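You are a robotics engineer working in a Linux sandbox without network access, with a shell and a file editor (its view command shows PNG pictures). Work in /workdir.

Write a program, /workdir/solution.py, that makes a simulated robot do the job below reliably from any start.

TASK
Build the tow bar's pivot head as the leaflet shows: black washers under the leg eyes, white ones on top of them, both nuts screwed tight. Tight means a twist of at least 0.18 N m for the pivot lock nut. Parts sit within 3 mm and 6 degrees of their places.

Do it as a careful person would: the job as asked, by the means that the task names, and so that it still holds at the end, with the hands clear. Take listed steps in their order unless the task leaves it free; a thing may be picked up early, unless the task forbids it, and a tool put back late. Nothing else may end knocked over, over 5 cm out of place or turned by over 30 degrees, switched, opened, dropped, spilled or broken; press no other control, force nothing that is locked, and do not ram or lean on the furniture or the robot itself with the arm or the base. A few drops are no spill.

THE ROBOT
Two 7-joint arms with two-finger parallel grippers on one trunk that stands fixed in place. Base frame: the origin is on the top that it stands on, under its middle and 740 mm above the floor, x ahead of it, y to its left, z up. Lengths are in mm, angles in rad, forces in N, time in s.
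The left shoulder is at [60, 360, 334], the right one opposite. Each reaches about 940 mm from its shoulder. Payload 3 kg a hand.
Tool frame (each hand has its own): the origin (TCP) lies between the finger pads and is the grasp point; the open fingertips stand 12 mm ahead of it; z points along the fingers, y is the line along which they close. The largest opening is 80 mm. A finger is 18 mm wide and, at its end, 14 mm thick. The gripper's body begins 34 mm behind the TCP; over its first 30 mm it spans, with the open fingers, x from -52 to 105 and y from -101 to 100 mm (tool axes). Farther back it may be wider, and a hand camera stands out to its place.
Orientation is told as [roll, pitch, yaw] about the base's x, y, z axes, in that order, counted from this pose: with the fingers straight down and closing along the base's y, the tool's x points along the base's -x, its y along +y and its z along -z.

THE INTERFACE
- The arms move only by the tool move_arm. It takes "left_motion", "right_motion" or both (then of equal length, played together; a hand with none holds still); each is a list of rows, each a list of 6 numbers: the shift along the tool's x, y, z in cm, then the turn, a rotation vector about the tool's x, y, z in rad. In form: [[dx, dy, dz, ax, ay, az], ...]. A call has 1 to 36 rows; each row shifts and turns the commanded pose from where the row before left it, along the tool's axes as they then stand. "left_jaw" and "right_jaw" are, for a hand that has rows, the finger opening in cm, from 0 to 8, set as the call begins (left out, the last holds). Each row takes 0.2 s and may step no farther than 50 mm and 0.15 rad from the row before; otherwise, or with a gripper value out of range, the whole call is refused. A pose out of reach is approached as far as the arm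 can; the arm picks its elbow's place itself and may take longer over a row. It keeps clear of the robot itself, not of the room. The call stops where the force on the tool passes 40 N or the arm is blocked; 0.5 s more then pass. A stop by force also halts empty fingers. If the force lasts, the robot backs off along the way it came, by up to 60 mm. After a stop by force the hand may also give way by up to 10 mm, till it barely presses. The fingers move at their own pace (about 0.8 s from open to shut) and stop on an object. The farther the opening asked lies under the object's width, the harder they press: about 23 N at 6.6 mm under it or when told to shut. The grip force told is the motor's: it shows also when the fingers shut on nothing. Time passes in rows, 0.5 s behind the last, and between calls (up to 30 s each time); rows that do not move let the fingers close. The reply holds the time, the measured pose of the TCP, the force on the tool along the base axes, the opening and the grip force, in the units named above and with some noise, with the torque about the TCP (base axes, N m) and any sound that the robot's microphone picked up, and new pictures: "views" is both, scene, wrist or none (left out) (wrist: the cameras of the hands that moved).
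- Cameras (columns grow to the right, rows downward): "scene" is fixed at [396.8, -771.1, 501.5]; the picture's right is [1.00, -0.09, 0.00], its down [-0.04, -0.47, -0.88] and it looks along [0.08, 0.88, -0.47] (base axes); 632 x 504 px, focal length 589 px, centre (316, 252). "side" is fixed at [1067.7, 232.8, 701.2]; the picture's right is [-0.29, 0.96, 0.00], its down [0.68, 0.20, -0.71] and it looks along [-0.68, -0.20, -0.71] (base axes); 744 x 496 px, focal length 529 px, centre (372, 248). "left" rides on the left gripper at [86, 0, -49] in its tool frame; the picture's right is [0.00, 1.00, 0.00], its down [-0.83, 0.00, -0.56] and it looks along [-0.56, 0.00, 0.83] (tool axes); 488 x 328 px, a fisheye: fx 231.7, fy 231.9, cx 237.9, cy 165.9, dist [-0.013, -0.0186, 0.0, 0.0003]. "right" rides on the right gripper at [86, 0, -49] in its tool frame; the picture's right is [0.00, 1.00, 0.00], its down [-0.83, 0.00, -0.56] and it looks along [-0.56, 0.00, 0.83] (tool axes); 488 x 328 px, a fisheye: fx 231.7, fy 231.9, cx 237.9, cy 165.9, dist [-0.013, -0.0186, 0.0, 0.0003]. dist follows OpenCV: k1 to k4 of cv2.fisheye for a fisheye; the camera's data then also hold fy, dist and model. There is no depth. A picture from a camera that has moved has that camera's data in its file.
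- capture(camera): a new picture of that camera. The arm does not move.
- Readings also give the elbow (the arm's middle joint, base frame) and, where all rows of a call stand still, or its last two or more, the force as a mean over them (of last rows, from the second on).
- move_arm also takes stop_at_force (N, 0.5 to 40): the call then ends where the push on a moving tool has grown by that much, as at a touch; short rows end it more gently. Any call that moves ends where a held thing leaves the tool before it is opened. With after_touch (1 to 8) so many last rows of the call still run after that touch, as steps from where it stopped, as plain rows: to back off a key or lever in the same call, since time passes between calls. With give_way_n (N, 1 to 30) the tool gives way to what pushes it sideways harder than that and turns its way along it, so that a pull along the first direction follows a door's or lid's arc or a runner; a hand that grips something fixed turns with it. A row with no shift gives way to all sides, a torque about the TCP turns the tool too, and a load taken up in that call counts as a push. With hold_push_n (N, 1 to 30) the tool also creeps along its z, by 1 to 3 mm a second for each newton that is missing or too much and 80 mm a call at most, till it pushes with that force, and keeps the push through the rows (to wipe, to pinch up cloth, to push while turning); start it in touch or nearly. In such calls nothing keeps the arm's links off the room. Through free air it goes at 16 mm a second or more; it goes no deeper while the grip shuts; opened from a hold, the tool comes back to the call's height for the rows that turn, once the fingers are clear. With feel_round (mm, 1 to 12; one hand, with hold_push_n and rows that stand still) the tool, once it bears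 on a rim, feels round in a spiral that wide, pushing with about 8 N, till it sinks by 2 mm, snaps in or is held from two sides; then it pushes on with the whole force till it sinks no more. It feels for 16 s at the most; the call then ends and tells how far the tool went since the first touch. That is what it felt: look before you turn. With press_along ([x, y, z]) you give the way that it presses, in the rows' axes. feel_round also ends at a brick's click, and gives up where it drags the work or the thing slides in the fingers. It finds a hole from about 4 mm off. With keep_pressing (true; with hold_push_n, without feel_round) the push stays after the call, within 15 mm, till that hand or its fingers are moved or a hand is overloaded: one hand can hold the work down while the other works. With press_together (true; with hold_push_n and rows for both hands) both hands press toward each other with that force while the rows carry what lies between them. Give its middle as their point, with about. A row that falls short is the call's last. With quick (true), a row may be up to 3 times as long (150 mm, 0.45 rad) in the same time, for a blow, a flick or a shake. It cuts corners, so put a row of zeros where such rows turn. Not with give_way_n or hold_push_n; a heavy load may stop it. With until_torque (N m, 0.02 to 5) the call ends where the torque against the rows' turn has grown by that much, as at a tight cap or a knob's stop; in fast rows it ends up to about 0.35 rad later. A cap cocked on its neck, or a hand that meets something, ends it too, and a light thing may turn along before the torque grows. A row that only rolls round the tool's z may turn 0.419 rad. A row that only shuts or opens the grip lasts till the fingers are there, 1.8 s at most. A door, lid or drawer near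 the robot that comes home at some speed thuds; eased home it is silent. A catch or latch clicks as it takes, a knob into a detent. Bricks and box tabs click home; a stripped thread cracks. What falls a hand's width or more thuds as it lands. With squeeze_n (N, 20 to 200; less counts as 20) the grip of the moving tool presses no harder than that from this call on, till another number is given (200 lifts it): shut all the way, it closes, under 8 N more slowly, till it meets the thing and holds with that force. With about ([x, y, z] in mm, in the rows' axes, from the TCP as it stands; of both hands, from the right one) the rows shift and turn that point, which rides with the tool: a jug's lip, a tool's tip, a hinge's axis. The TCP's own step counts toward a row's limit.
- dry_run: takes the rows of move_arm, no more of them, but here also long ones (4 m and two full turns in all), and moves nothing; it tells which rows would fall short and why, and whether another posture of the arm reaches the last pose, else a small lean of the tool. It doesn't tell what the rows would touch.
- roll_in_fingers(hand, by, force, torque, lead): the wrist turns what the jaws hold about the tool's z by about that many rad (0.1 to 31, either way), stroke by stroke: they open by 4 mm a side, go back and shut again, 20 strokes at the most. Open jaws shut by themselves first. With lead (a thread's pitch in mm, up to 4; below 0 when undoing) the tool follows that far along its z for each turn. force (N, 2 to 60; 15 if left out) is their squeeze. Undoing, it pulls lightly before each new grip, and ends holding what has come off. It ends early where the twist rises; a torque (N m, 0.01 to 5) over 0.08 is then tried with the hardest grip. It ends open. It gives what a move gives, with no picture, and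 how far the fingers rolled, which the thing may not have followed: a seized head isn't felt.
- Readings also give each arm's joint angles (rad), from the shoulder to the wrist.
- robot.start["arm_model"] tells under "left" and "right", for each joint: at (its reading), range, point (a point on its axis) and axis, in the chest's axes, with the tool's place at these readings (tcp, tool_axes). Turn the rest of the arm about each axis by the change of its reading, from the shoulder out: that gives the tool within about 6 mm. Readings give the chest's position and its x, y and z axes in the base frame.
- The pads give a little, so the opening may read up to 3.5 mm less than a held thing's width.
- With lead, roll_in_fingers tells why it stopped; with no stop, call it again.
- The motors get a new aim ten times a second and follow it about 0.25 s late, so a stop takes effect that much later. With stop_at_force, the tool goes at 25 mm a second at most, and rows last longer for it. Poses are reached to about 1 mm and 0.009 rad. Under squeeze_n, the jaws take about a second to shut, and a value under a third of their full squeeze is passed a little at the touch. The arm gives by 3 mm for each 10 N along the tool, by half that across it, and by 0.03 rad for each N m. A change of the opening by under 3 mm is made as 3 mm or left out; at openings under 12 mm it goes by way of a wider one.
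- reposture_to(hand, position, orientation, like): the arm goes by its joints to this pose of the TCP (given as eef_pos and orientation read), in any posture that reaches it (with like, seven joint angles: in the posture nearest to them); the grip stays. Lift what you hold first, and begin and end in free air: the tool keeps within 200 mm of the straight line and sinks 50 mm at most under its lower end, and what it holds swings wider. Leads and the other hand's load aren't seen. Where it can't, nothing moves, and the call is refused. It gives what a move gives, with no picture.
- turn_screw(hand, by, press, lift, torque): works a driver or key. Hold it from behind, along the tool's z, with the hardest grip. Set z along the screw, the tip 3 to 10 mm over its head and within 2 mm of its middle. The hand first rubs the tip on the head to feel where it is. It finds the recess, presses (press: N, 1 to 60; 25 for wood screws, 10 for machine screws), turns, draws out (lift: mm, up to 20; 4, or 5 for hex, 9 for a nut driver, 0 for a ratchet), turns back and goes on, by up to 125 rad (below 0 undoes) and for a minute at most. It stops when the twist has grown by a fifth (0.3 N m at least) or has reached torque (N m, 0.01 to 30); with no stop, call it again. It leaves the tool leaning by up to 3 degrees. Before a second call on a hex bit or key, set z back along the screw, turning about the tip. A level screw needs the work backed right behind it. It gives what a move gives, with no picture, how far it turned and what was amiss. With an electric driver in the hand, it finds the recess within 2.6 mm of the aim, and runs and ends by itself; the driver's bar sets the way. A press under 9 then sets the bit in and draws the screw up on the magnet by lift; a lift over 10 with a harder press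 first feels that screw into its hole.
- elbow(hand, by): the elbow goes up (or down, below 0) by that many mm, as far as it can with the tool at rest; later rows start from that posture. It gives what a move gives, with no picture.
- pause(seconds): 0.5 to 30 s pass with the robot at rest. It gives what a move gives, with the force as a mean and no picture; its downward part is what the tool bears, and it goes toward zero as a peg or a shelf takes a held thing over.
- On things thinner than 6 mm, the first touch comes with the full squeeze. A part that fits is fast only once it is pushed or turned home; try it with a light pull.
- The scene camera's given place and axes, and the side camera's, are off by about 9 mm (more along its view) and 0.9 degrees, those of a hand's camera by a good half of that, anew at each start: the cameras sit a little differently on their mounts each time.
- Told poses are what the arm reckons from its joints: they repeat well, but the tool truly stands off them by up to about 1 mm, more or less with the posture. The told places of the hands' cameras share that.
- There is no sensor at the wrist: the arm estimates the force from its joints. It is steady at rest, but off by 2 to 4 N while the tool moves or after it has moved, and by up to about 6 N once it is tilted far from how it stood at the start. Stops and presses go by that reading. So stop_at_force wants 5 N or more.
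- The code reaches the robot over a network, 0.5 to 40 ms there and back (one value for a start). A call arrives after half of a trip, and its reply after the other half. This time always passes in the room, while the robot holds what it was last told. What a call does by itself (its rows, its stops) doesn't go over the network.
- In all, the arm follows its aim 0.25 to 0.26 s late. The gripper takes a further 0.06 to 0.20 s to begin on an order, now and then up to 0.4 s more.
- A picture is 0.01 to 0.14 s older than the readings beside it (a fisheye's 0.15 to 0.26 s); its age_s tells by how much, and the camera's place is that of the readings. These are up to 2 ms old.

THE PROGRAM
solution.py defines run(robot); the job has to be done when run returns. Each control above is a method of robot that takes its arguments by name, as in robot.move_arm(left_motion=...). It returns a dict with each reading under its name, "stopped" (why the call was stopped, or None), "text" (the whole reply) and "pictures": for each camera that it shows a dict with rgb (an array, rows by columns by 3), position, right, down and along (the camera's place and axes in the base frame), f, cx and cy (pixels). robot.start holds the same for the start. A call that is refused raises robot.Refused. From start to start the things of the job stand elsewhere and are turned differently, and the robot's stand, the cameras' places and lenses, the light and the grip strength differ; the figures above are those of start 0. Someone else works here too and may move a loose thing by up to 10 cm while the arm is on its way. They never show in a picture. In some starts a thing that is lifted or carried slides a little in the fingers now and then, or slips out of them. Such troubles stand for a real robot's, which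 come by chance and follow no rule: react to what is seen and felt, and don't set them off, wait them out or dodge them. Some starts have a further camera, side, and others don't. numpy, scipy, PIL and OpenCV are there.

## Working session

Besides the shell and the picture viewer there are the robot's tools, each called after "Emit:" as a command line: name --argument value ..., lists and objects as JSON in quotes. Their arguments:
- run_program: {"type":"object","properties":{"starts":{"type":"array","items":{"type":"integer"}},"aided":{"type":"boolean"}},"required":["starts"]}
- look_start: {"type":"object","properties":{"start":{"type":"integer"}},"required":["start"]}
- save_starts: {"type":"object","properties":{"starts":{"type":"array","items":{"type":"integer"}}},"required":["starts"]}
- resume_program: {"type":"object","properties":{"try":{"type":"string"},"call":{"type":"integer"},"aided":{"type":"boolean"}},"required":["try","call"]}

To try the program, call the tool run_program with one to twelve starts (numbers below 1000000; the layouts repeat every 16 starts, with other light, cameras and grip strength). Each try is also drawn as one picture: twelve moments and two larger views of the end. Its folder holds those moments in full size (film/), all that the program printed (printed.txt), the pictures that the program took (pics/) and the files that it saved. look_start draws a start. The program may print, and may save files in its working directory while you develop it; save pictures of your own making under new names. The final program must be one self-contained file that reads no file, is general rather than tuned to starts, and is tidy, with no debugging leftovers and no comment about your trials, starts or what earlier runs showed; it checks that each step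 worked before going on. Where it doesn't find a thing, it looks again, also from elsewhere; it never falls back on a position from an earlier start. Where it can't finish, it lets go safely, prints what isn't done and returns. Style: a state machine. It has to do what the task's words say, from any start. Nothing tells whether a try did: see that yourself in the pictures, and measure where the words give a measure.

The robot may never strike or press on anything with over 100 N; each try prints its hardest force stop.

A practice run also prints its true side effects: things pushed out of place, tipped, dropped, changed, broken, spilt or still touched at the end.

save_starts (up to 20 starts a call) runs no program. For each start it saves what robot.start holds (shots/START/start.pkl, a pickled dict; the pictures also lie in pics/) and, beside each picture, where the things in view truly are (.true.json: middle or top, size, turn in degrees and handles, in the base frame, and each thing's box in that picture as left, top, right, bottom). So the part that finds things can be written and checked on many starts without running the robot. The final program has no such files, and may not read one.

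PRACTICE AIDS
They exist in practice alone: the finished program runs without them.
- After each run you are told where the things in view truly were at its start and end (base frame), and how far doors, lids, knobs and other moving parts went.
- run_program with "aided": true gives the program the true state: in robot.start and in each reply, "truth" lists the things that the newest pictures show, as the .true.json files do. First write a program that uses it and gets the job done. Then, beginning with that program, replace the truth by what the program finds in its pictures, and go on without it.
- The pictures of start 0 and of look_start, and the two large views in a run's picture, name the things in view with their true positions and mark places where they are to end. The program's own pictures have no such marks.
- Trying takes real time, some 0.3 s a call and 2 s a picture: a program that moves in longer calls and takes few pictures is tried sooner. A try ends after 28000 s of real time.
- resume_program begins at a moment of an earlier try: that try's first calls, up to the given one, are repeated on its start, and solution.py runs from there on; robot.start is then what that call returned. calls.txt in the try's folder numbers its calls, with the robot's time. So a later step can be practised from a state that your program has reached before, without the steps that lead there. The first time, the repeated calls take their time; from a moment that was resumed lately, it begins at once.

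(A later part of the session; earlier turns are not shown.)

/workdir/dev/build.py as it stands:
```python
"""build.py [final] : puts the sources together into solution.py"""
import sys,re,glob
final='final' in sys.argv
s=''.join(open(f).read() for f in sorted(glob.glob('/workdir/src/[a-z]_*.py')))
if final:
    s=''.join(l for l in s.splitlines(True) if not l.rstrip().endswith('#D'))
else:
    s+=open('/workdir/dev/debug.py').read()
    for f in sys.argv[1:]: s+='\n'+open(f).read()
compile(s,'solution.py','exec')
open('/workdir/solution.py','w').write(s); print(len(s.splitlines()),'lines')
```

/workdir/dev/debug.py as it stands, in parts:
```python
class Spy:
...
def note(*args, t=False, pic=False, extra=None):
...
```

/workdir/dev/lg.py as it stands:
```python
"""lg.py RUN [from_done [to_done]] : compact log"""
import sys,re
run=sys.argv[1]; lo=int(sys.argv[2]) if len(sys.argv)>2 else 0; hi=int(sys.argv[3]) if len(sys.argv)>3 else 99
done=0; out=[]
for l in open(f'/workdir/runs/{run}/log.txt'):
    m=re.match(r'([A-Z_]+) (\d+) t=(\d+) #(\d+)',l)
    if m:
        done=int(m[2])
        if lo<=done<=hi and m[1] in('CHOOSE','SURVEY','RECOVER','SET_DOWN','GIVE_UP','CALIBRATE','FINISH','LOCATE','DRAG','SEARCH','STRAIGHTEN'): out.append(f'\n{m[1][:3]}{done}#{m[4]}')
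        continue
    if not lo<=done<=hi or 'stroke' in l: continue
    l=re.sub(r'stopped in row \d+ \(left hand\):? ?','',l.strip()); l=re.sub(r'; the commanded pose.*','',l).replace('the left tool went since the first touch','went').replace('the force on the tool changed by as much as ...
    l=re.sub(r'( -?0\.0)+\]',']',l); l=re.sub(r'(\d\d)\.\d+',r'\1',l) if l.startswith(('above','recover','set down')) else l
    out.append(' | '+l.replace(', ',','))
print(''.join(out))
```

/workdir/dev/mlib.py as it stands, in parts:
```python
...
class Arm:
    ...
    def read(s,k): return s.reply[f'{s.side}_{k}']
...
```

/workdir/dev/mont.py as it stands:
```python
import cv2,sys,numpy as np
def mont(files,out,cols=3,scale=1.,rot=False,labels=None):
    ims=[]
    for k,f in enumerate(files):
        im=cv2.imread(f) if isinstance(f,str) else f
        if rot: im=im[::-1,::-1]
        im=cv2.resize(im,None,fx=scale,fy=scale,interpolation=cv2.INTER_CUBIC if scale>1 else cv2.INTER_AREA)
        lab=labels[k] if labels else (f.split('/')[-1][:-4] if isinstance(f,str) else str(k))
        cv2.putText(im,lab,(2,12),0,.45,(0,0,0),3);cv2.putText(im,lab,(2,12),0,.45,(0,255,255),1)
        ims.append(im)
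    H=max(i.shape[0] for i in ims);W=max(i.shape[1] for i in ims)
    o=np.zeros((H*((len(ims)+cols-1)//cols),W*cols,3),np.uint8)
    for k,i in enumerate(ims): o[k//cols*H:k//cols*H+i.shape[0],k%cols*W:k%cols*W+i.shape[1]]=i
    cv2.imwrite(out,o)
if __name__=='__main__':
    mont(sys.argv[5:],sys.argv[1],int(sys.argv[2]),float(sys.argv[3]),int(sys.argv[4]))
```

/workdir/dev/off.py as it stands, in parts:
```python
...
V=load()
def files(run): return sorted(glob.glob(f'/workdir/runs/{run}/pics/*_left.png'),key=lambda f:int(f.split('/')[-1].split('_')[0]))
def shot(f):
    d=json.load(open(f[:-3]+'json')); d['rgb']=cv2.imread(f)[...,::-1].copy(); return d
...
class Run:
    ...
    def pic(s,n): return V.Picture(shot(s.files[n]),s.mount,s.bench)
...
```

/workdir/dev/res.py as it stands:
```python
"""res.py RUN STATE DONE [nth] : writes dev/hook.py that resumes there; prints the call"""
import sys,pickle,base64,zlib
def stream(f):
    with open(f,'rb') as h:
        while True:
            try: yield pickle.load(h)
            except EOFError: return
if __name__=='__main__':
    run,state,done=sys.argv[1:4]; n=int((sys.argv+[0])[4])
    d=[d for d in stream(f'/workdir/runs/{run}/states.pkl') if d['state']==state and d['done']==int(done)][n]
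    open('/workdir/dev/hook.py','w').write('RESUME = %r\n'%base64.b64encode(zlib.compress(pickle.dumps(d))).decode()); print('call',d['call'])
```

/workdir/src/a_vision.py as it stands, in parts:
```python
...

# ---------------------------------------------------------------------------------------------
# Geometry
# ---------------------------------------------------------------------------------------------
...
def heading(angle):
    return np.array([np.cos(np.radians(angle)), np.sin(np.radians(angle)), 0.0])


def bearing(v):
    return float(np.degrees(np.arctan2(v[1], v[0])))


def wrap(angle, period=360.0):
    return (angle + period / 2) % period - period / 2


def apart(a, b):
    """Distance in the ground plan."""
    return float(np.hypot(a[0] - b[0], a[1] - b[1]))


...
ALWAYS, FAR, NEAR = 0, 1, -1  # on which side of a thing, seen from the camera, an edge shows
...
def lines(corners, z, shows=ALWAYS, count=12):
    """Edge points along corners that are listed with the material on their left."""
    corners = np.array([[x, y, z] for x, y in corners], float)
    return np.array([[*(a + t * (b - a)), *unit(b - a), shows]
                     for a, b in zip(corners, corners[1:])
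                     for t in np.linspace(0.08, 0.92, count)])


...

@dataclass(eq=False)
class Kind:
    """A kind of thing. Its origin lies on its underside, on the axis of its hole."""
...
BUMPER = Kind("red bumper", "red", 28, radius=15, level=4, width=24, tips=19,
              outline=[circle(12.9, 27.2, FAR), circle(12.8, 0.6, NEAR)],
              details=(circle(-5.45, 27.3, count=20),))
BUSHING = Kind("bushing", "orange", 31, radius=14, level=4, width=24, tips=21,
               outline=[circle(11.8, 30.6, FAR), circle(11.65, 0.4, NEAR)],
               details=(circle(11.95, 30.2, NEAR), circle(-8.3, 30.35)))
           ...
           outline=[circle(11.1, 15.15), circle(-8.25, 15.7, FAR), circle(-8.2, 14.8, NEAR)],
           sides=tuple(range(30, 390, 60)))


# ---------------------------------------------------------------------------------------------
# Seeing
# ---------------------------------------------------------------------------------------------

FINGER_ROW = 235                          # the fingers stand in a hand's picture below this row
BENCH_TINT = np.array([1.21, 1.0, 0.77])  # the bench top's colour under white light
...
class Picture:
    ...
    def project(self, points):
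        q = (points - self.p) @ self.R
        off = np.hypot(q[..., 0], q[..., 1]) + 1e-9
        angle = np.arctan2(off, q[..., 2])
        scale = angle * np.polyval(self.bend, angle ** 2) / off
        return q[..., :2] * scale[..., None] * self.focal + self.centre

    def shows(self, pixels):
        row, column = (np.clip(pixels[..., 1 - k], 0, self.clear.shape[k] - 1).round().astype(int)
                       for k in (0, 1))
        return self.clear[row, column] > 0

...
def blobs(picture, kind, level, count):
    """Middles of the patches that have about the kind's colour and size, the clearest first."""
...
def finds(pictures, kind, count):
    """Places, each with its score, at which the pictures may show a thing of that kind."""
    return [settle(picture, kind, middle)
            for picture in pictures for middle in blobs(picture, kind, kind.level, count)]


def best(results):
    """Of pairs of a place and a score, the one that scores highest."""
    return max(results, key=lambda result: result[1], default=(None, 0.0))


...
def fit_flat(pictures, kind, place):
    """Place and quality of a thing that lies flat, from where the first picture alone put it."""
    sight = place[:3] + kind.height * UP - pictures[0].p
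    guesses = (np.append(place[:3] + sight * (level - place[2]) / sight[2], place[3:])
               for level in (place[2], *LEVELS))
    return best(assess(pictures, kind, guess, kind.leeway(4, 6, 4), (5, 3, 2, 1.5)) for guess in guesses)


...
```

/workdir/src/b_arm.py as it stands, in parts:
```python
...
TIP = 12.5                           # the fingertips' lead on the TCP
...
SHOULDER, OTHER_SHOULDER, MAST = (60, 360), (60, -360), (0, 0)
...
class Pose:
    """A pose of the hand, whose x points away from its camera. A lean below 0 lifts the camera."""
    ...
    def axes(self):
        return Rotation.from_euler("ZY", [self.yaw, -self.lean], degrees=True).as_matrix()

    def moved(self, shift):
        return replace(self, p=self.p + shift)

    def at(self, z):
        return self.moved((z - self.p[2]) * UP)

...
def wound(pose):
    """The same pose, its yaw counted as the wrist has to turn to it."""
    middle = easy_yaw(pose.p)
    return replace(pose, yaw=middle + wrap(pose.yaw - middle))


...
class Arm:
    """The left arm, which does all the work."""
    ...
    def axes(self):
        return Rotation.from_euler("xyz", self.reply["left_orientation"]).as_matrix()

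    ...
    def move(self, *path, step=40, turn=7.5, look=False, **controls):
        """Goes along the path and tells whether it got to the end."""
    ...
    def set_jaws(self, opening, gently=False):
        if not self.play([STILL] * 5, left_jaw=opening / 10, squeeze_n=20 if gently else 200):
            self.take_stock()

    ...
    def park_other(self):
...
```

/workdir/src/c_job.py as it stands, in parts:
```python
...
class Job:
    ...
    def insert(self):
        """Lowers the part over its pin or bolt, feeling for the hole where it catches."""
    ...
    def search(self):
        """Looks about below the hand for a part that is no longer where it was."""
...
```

View /workdir/tmp/a.png

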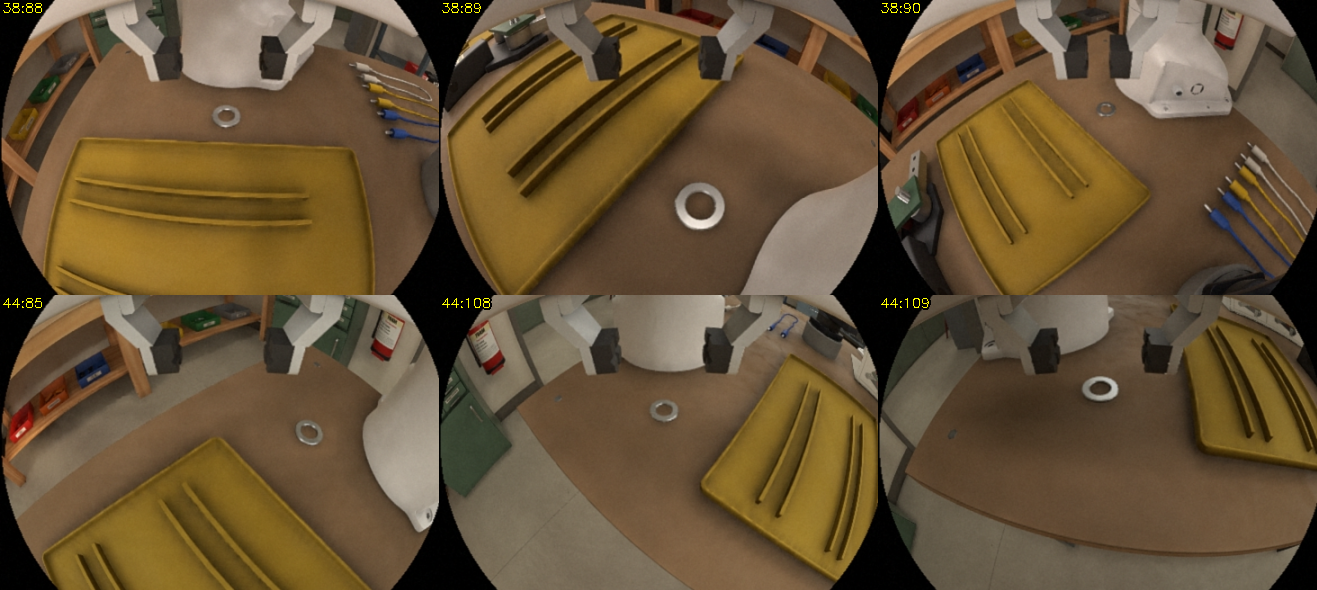

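```bash
cd /workdir && cat > dev/x3.py <<'E'
def run(robot):
    robot = Spy(robot); arm = Arm(robot); arm.park_other(); arm.set_jaws(41)
    for W in ((142,-276),(195,-379)):
        W=np.array([*W,0.0]); out=bearing(W[:2]-OTHER_SHOULDER)
        arm.move(arm.pose.at(250), Pose(np.array([300,-200,200.]), -90))
        shown=0
        for lean in (20,0,-25,-40,-52):
            row=[]
            for dy in range(-180,180,30):
                pose=wound(Pose(W,out+dy,lean)); pose=pose.moved(pose.axes@(9*np.sign(-lean),0,TIP))
                far=pose.moved(110*heading(out))
                rows=arm.rows([far.at(200),far],250,45); n0=len(rows)
                path=[far.at(200),far]+[far.moved(-k*5*heading(out)) for k in range(1,23)]
                t=robot.dry_run(left_motion=arm.rows(path,250,45))["text"]
                if shown<2 and "fall short" in t: note(t); shown+=1
                import re
                m=re.search(r'[Rr]ows? (\d+)',t) if "fall short" in t else None
                row.append(f"{110-5*(int(m[1])-n0-1):4d}" if m else "  ok")
            note(W[:2],f"{lean:4d}",*row)
E
python3 dev/build.py dev/x3.py
```

```text
1565 lines
```

Emit:
resume_program --try "028_start44" --call 2

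```text
start 44: the program ran to its end; ended at 14 s after 124 calls; force stops 0; side effects: none; picture: runs/029_start44/film.png
truly, at the start (base frame, mm): tow bar yoke middle [396.0, -1.0, 37.0], turned 61.0 degrees; pivot bushing middle [134.0, -148.0, 20.0], turned 45.0 degrees; black thrust washer middle [290.0, -283.0, 15.0], turned 45.0 degrees; leg eye middle [614.0, 110.0, 16.0], turned 45.0 degrees; white thrust washer middle [237.0, -230.0, 15.0], turned 45.0 degrees; pivot bolt washer middle [195.0, -379.0, 2.0], turned -44.0 degrees; pivot bushing middle [219.0, -64.0, 20.0], turned 45.0 degrees; black thrust washer middle [354.0, -219.0, 15.0], turned 45.0 degrees; leg eye middle [668.0, 164.0, 16.0], turned 45.0 degrees; white thrust washer middle [301.0, -166.0, 15.0], turned 45.0 degrees; pivot bolt washer middle [209.0, 39.0, 2.0], turned -80.0 degrees; leg bumper middle [177.0, -106.0, 18.0], turned 45.0 degrees; yoke top plate middle [569.0, 251.0, 17.0], turned 45.0 degrees; pivot lock nut middle [749.0, 176.0, 12.0], turned 45.0 degrees; pivot lock nut middle [696.0, 229.0, 12.0], turned 45.0 degrees; pivot leg tray middle [629.0, 191.0, 7.0], turned 45.0 degrees
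truly, at the end (base frame, mm): tow bar yoke middle [396.0, -1.0, 37.0], turned 61.0 degrees; pivot bushing middle [134.0, -148.0, 20.0], turned 45.0 degrees; black thrust washer middle [290.0, -283.0, 15.0], turned 45.0 degrees; leg eye middle [614.0, 110.0, 16.0], turned 45.0 degrees; white thrust washer middle [237.0, -230.0, 15.0], turned 45.0 degrees; pivot bolt washer middle [195.0, -379.0, 2.0], turned -44.0 degrees; pivot bushing middle [219.0, -64.0, 20.0], turned 45.0 degrees; black thrust washer middle [354.0, -219.0, 15.0], turned 45.0 degrees; leg eye middle [668.0, 164.0, 16.0], turned 45.0 degrees; white thrust washer middle [301.0, -166.0, 15.0], turned 45.0 degrees; pivot bolt washer middle [209.0, 39.0, 2.0], turned -80.0 degrees; leg bumper middle [177.0, -106.0, 18.0], turned 45.0 degrees; yoke top plate middle [569.0, 251.0, 17.0], turned 45.0 degrees; pivot lock nut middle [749.0, 176.0, 12.0], turned 45.0 degrees; pivot lock nut middle [696.0, 229.0, 12.0], turned 45.0 degrees; pivot washer tray middle [255.0, -184.0, 7.0], turned 45.0 degrees
```

```bash
cd /workdir && ls runs | tail -2; cat runs/029*/log.txt | cut -c1-600
```

```text
028_start46
029_start44
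left hand would fall short: row 24, 25 (row 24: the arm would meet the robot's body; short by 4.0 mm and 0.0 rad; no clear posture reaches the last pose from here; it does with the tool turned by [-0.262, 0.0, 0.07] rad about the base axes)
left hand would fall short: row 22, 23, 24 (row 22: the arm would meet the robot's body; short by 4.0 mm and 0.0 rad; no clear posture reaches the last pose from here; it does with the tool turned by [-0.262, 0.07, 0.0] rad about the base axes)
[142.0 -276.0]   20   10   15   45   85  100   95  120  100  100   85   45   15
[142.0 -276.0]    0   40   40   75   90   75   75   95   75   75   90   75   40
[142.0 -276.0]  -25  115   95  105   85   40   40   45   40   40   85  105  115
[142.0 -276.0]  -40  120  115  115   80   25   15   15   15   25   80  110  120
[142.0 -276.0]  -52  120  120  115   75   15   ok   ok   ok  115   80  125  120
left hand would fall short: row 3, 4, 5, 6, 7, 8, 9, 10, 11, 12, 13, 14, 15, 16, 17 (row 3: the arm is stretched; short by 20.0 mm and 0.157 rad; another posture of the arm reaches the last pose)
left hand would fall short: row 20, 21, 22, 23, 24 (row 20: the arm would meet the robot's body; short by 7.0 mm and 0.0 rad; no clear posture reaches the last pose from here; it does with the tool turned by [-0.07, 0.506, -0.122] rad about the base axes)
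[195.0 -379.0]   20  120   ok   25   65   80   75  115  120  120  125  120  120
[195.0 -379.0]    0   20   20   55   70   55   60   75   50   90   65   50   25
[195.0 -379.0]  -25  120  120  120  120  120  120  120   15   25   65   80   85
[195.0 -379.0]  -40  120  120  120  120  120  120  125  115   10   60   90  115
[195.0 -379.0]  -52  125  120  120  120  125  125  125  125   ok   60   90  125
```

```bash
cd /workdir && python3 dev/lg.py 028_start33 11 11 | cut -c1-330 | sed -n 7,40p | grep -v "704,2\|75[0-9],1" | head -20; python3 - <<'E'
import sys; sys.path.insert(0,'dev')
from off import *
R=Run('028_start33')
W=np.array([90,-173,10.])
F=[];crops=[]
for n in list(range(1,11))+list(range(103,113)):
    p=R.pic(n); px=p.project(W)
    if p.shows(px) and V.apart(p.p,W)<330:
        f=[(round(s,2),*pl[:3].round().astype(int).tolist()) for pl,s in V.finds([p],V.WASHER,8) if V.apart(pl,W)<30]
        b=[i for i,m in enumerate(V.blobs(p,V.WASHER,0,30)) if V.apart(m,W)<25]
        print(n,p.p.round(),px.round(),f,b)
        x,y=px.astype(int); im=np.pad(shot(R.files[n])['rgb'],((40,40),(40,40),(0,0)))[y:y+80,x:x+80]
        crops.append(cv2.resize(im,None,fx=3,fy=3,interpolation=cv2.INTER_CUBIC))
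cv2.imwrite('tmp/a.png',np.hstack(crops)[...,::-1])
E
```

```text
CHO11#403 | bolt washer [(0.25,707,226),(0.24,763,169),(0.09,703,233)] | flat [692.9 230.8 12.8] 0.56 pic114 | leaning [693.4 230.4 11.0 0.0 -3.8 -11.5] 0.75 | flat [700.7 221.3 -7.4] 0.60 pic116 | leaning [694.0 229.1 14.7 0.0 0.9 18.6] 0.63
CHO11#419 | bolt washer [(0.07,84,-180),(0.04,71,-183),(0.04,378,-73)] | nothing there 0.03 pic121
CHO11#421 | bolt washer [(0.04,378,-73),(0.03,475,10),(0.03,334,16)] | nothing there 0.01 pic122
CHO11#423 | bolt washer [(0.03,475,10),(0.03,334,16),(0.03,396,49)] | nothing there 0.03 pic123
CHO11#425 | bolt washer [(0.03,334,16),(0.03,396,49)] | nothing there 0.01 pic124
CHO11#427 | bolt washer [(0.03,396,49)] | nothing there 0.02 pic125
CHO11#429 | bolt washer []
SUR11#429
CHO11#461 | bolt washer [(0.15,699,229),(0.1,703,223),(0.04,316,41)] | flat [699.8 238.8 -8.2] 0.67 pic143 | leaning [697.6 234.0 8.0 0.0 -0.0 -11.3] 0.78 | flat [684.0 228.9 -9.2] 0.67 pic145 | leaning [692.9 229.6 9.2 0.0 -1.2 -12.7] 0.74
CHO11#469 | bolt washer [(0.04,316,41),(0.04,320,94),(0.03,471,10)] | nothing there 0.00 pic146
CHO11#471 | bolt washer [(0.04,320,94),(0.03,471,10)] | nothing there 0.01 pic147
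CHO11#473 | bolt washer [(0.03,471,10)] | nothing there 0.03 pic148
CHO11#475 | bolt washer []
SUR11#475
CHO11#495 | bolt washer [(0.33,761,182),(0.23,710,230),(0.23,765,173)] | flat [739.1 177.1 -2.8] 0.61 pic160 | leaning [745.6 176.6 10.6 0.0 -16.7 -4.9] 0.74 | flat [755.1 167.0 -10.6] 0.61 pic162 | leaning [748.6 174.0 10.0 0.0 -6.8 18.6] 0.65
CHO11#503 | bolt washer [(0.23,710,230),(0.11,701,239),(0.05,408,38)] | flat [694.2 224.4 3.2] 0.66 pic164 | leaning [696.5 233.4 17.9 0.0 8.5 8.3] 0.75 | flat [704.8 229.8 -6.6] 0.70 pic166 | leaning [697.3 230.2 10.8 0.0 12.2 9.1] 0.74
CHO11#511 | bolt washer [(0.05,408,38),(0.03,324,63),(0.03,284,102)] | nothing there 0.02 pic167
CHO11#513 | bolt washer [(0.03,324,63),(0.03,284,102)] | nothing there 0.00 pic168
CHO11#515 | bolt washer [(0.03,284,102)] | nothing there -0.00 pic169
CHO11#517 | bolt washer []
3 [122. -79. 277.] [161.  69.] [(0.07, 87, -179, -2)] [0]
7 [326. -92. 278.] [166. 188.] [] [18, 19]
8 [ 388. -299.  277.] [304. 221.] [(0.05, 72, -169, -2)] [1]
105 [122. -78. 212.] [140.  84.] [(0.07, 84, -180, -1)] [1]
109 [325. -92. 213.] [157. 218.] [(0.04, 71, -183, -1)] [1]
```

View /workdir/tmp/a.png

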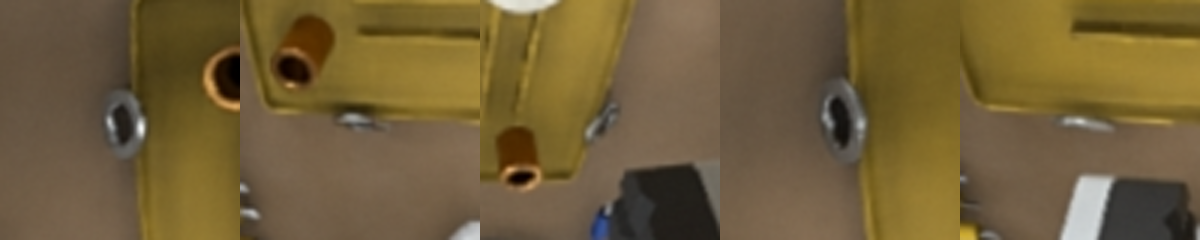

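```bash
cd /workdir && cp -r src tmp/src_v2 && python3 - <<'E'
import re
p='src/a_vision.py'; s=open(p).read()
s=s.replace('''    corners = np.array([[x, y, z] for x, y in corners], float)
''','''    corners = np.column_stack([corners, np.broadcast_to(z, len(corners))])
''')
s=s.replace('''@dataclass(eq=False)
class Kind:''','''def arc(radius, angles):
    return [radius * heading(angle)[:2] for angle in angles]


def lying(profile, length, count):
    """Outline of a prism that lies along y, from the upper half of its cross-section."""
    across, rise = np.transpose(profile)
    outline = []
    for end, (side, shows) in product((1, -1), ((1, FAR), (-1, NEAR))):
        corners, z = [(end * x, end * length / 2) for x in across], rise.max() + side * rise
        outline += [lines(corners, z, shows, count),
                    lines([corners[-1], corners[-1] * np.array([1, -1])], z[-1], shows)]
    return outline


@dataclass(eq=False)
class Kind:''')
s=s.replace('''# ---------------------------------------------------------------------------------------------
# Seeing''','''# ---------------------------------------------------------------------------------------------
# Seeing''')
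s=s.replace('''           sides=tuple(range(30, 390, 60)))
''','''           sides=tuple(range(30, 390, 60)))

ROUND = range(18, 163, 12)
FALLEN = {BUMPER: [Kind("red bumper", "red", 26, lying(arc(12.9, ROUND), 27.6, 1), radius=16, period=180,
                        width=24, tips=6, grips=(5, -5), sides=(-90, 90))],
          BUSHING: [Kind("bushing", "orange", 24, lying(arc(11.9, ROUND), 30.6, 1), radius=16, period=180,
                         width=24, tips=6, grips=(6, -6), sides=(-90, 90))]}
''')
open(p,'w').write(s)
E
cat > dev/e10.py <<'E'
import sys; sys.path.insert(0,'dev')
from off import *
for run,kind,pairs,T in (('028_start40',V.BUMPER,[(29,30),(31,32),(33,34),(45,46),(47,48),(49,50),(17,18)],(503,-79)),('028_start34',V.BUSHING,[(35,36),(47,48),(51,52),(53,54),(29,30),(23,24)],(242,-64))):
    R=Run(run); L=V.FALLEN[kind][0]
    for a,b in pairs:
        P=[R.pic(a),R.pic(b)]
        out=[]
        for k in (kind,L):
            rough,score=V.best(V.finds(P[:1],k,2))
            pl,q=V.fit_flat(P,k,rough)
            out.append(f"{score:.2f} {pl[:4].round(1)} {q:.2f}")
        print(run,a,*out,sep=' | ')
    for n in range(35,45) if kind is V.BUMPER else range(37,47):
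        p=R.pic(n)
        print('  scan',n,[(round(s,2),pl[:4].round().tolist()) for pl,s in V.finds([p],L,5) if s>0.05])
E
python3 dev/e10.py
```

```text
028_start40 | 29 | 0.22 [502.5 -77.8  -1.4   0. ] 0.92 | 0.58 [503.5 -78.2  -0.6 108.7] 1.57
028_start40 | 31 | 0.13 [504.9 -77.7   5.7   0. ] 0.66 | 0.81 [503.  -78.   -1.3 109. ] 1.54
028_start40 | 33 | 0.11 [502.9 -74.7  -0.7   0. ] 0.57 | 0.83 [503.4 -78.4  -0.8 109.4] 1.56
028_start40 | 45 | 0.14 [505.7 -81.    1.6   0. ] 0.67 | 0.84 [503.2 -78.2  -0.6 110. ] 1.40
028_start40 | 47 | 0.25 [502.  -76.3  -1.9   0. ] 0.86 | 0.78 [ 5.036e+02 -7.840e+01 -4.000e-01  1.089e+02] 1.66
028_start40 | 49 | 0.27 [ 5.031e+02 -8.180e+01  3.000e-01  0.000e+00] 0.68 | 0.71 [ 5.033e+02 -7.840e+01 -3.000e-01  1.089e+02] 1.58
028_start40 | 17 | 0.49 [177.8 -99.5   4.9   0. ] 1.32 | 0.18 [181.1 -98.1  12.4   5. ] 0.51
  scan 35 []
  scan 36 []
  scan 37 []
  scan 38 []
  scan 39 [(0.62, [503.0, -79.0, -1.0, 110.0])]
  scan 40 []
  scan 41 []
  scan 42 [(0.13, [505.0, -87.0, 2.0, 163.0])]
  scan 43 [(0.77, [503.0, -78.0, -3.0, 111.0])]
  scan 44 []
028_start34 | 35 | 0.14 [241.2 -65.7   0.6   0. ] 0.59 | 0.53 [242.8 -63.9   3.6  -3.2] 1.54
028_start34 | 47 | 0.13 [238.6 -62.2  -4.4   0. ] 0.67 | 0.62 [242.3 -63.3   3.3  -2.4] 1.62
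028_start34 | 51 | 0.14 [241.9 -67.7   2.9   0. ] 0.77 | 0.77 [242.5 -63.5   3.8  -2.6] 1.62
028_start34 | 53 | 0.12 [243.6 -58.9  10.2   0. ] 0.56 | 0.65 [242.9 -63.8   3.2  -3.1] 1.48
028_start34 | 29 | 0.89 [ 150.5 -165.     4.3    0. ] 1.77 | 0.16 [ 147.3 -169.8    2.4  143.1] 1.00
028_start34 | 23 | 0.35 [234.3 -80.8   4.6   0. ] 1.20 | 0.20 [ 284.8 -154.8   -3.    44.7] 1.04
  scan 37 [(0.07, [611.0, 351.0, 1.0, 46.0])]
  scan 38 [(0.59, [242.0, -67.0, 1.0, -3.0]), (0.6, [242.0, -67.0, 0.0, -2.0]), (0.15, [242.0, -87.0, -1.0, 6.0])]
  scan 39 [(0.39, [244.0, -63.0, 2.0, -4.0]), (0.17, [252.0, -122.0, -1.0, 45.0])]
  scan 40 [(0.27, [262.0, -132.0, -3.0, 45.0]), (0.22, [340.0, -210.0, -3.0, 45.0])]
  scan 41 [(0.15, [293.0, -151.0, 1.0, 46.0]), (0.13, [345.0, -205.0, -1.0, 46.0])]
  scan 42 [(0.37, [488.0, -11.0, 7.0, 152.0])]
  scan 43 [(0.66, [242.0, -63.0, 1.0, 177.0]), (0.1, [194.0, -184.0, -3.0, 45.0]), (0.09, [281.0, -270.0, -1.0, 46.0]), (0.11, [277.0, -140.0, -3.0, 45.0])]
  scan 44 [(0.09, [345.0, -214.0, -3.0, 46.0])]
  scan 45 [(0.16, [345.0, -203.0, 1.0, 46.0]), (0.29, [485.0, 7.0, -1.0, 36.0])]
  scan 46 [(0.27, [241.0, -65.0, -0.0, -1.0]), (0.11, [198.0, -181.0, 0.0, 41.0]), (0.17, [261.0, -119.0, -0.0, 43.0])]
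```

```bash
cd /workdir && cat > dev/x3.py <<'E'
def run(robot):
    import re
    robot = Spy(robot); arm = Arm(robot); arm.park_other(); arm.set_jaws(80)
    for W,lanes in (((142,-276),(-40,-30,-20,-10,100,110,120,130)),((195,-379),(-60,-45,-30,30,45,60,75,90))):
        W=np.array([*W,0.0]); out=bearing(W[:2]-OTHER_SHOULDER)
        arm.move(arm.pose.at(250), Pose(np.array([300,-200,200.]), -90))
        note(W,lanes)
        for lean in (20,15,-35,-45,-50):
            row=[]
            for lane in lanes:
                yaw=min((lane+90,lane-90),key=lambda y:abs(wrap(y-out-180*(lean>0))))
                pose=wound(Pose(W+47*heading(lane),yaw,lean)); pose=pose.moved(pose.axes@(9*np.sign(lean),0,TIP))
                way=heading(yaw)*-np.sign(lean)
                far=pose.moved(30*way)
                n0=len(arm.rows([far.at(150),far],250,45))
                path=[far.at(150),far]+[far.moved(-k*2*way) for k in range(1,21)]
                t=robot.dry_run(left_motion=arm.rows(path,250,45))["text"]
                m=re.search(r'\(row (\d+): ([^;]*)',t) if "fall short" in t else None
                row.append(f"{30-2*(int(m[1])-n0-1):4d}{m[2][-2:]}" if m else "    ok")
            note(f"{lean:4d}",*row)
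E
python3 dev/build.py dev/x3.py
```

```text
1587 lines
```

Emit:
resume_program --try "028_start44" --call 2

```text
start 44: the program ran to its end; ended at 14 s after 84 calls; force stops 0; side effects: none; picture: runs/030_start44/film.png
truly, at the start (base frame, mm): tow bar yoke middle [396.0, -1.0, 37.0], turned 61.0 degrees; pivot bushing middle [134.0, -148.0, 20.0], turned 45.0 degrees; black thrust washer middle [290.0, -283.0, 15.0], turned 45.0 degrees; leg eye middle [614.0, 110.0, 16.0], turned 45.0 degrees; white thrust washer middle [237.0, -230.0, 15.0], turned 45.0 degrees; pivot bolt washer middle [195.0, -379.0, 2.0], turned -44.0 degrees; pivot bushing middle [219.0, -64.0, 20.0], turned 45.0 degrees; black thrust washer middle [354.0, -219.0, 15.0], turned 45.0 degrees; leg eye middle [668.0, 164.0, 16.0], turned 45.0 degrees; white thrust washer middle [301.0, -166.0, 15.0], turned 45.0 degrees; pivot bolt washer middle [209.0, 39.0, 2.0], turned -80.0 degrees; leg bumper middle [177.0, -106.0, 18.0], turned 45.0 degrees; yoke top plate middle [569.0, 251.0, 17.0], turned 45.0 degrees; pivot lock nut middle [749.0, 176.0, 12.0], turned 45.0 degrees; pivot lock nut middle [696.0, 229.0, 12.0], turned 45.0 degrees; pivot leg tray middle [629.0, 191.0, 7.0], turned 45.0 degrees
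truly, at the end (base frame, mm): tow bar yoke middle [396.0, -1.0, 37.0], turned 61.0 degrees; pivot bushing middle [134.0, -148.0, 20.0], turned 45.0 degrees; black thrust washer middle [290.0, -283.0, 15.0], turned 45.0 degrees; leg eye middle [614.0, 110.0, 16.0], turned 45.0 degrees; white thrust washer middle [237.0, -230.0, 15.0], turned 45.0 degrees; pivot bolt washer middle [195.0, -379.0, 2.0], turned -44.0 degrees; pivot bushing middle [219.0, -64.0, 20.0], turned 45.0 degrees; black thrust washer middle [354.0, -219.0, 15.0], turned 45.0 degrees; leg eye middle [668.0, 164.0, 16.0], turned 45.0 degrees; white thrust washer middle [301.0, -166.0, 15.0], turned 45.0 degrees; pivot bolt washer middle [209.0, 39.0, 2.0], turned -80.0 degrees; leg bumper middle [177.0, -106.0, 18.0], turned 45.0 degrees; yoke top plate middle [569.0, 251.0, 17.0], turned 45.0 degrees; pivot lock nut middle [749.0, 176.0, 12.0], turned 45.0 degrees; pivot lock nut middle [696.0, 229.0, 12.0], turned 45.0 degrees; pivot washer tray middle [255.0, -184.0, 7.0], turned 45.0 degrees
```

```bash
cd /workdir && cat runs/030*/log.txt | cut -c1-600
```

```text
[142.0 -276.0 0.0] (-40, -30, -20, -10, 100, 110, 120, 130)
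  20   16dy    8dy    4dy   10dy   12dy    4dy    6dy   14dy
  15   22dy   12dy    8dy   16dy   16dy    8dy   12dy   20dy
 -35   26dy   16dy    2dy   -4dy   -6dy    0dy   16dy   24dy
 -45    6dy   -4dy     ok     ok     ok     ok   -4dy    4dy
 -50   -4dy     ok     ok     ok     ok     ok     ok   -6dy
[195.0 -379.0 0.0] (-60, -45, -30, 30, 45, 60, 75, 90)
  20   -6dy    6dy   22dy   34ed   34ed     ok   -8dy    4dy
  15   -2rm   10dy   26dy   34ed   -8dy     ok   -2dy    8dy
 -35     ok     ok    6dy   34ed   34ed   34ed    2dy   14dy
 -45     ok     ok   32r)   34ed   34ed   34ed   34ed   -6dy
 -50     ok     ok   32r)   34ed   34ed   34ed   34ed     ok
```

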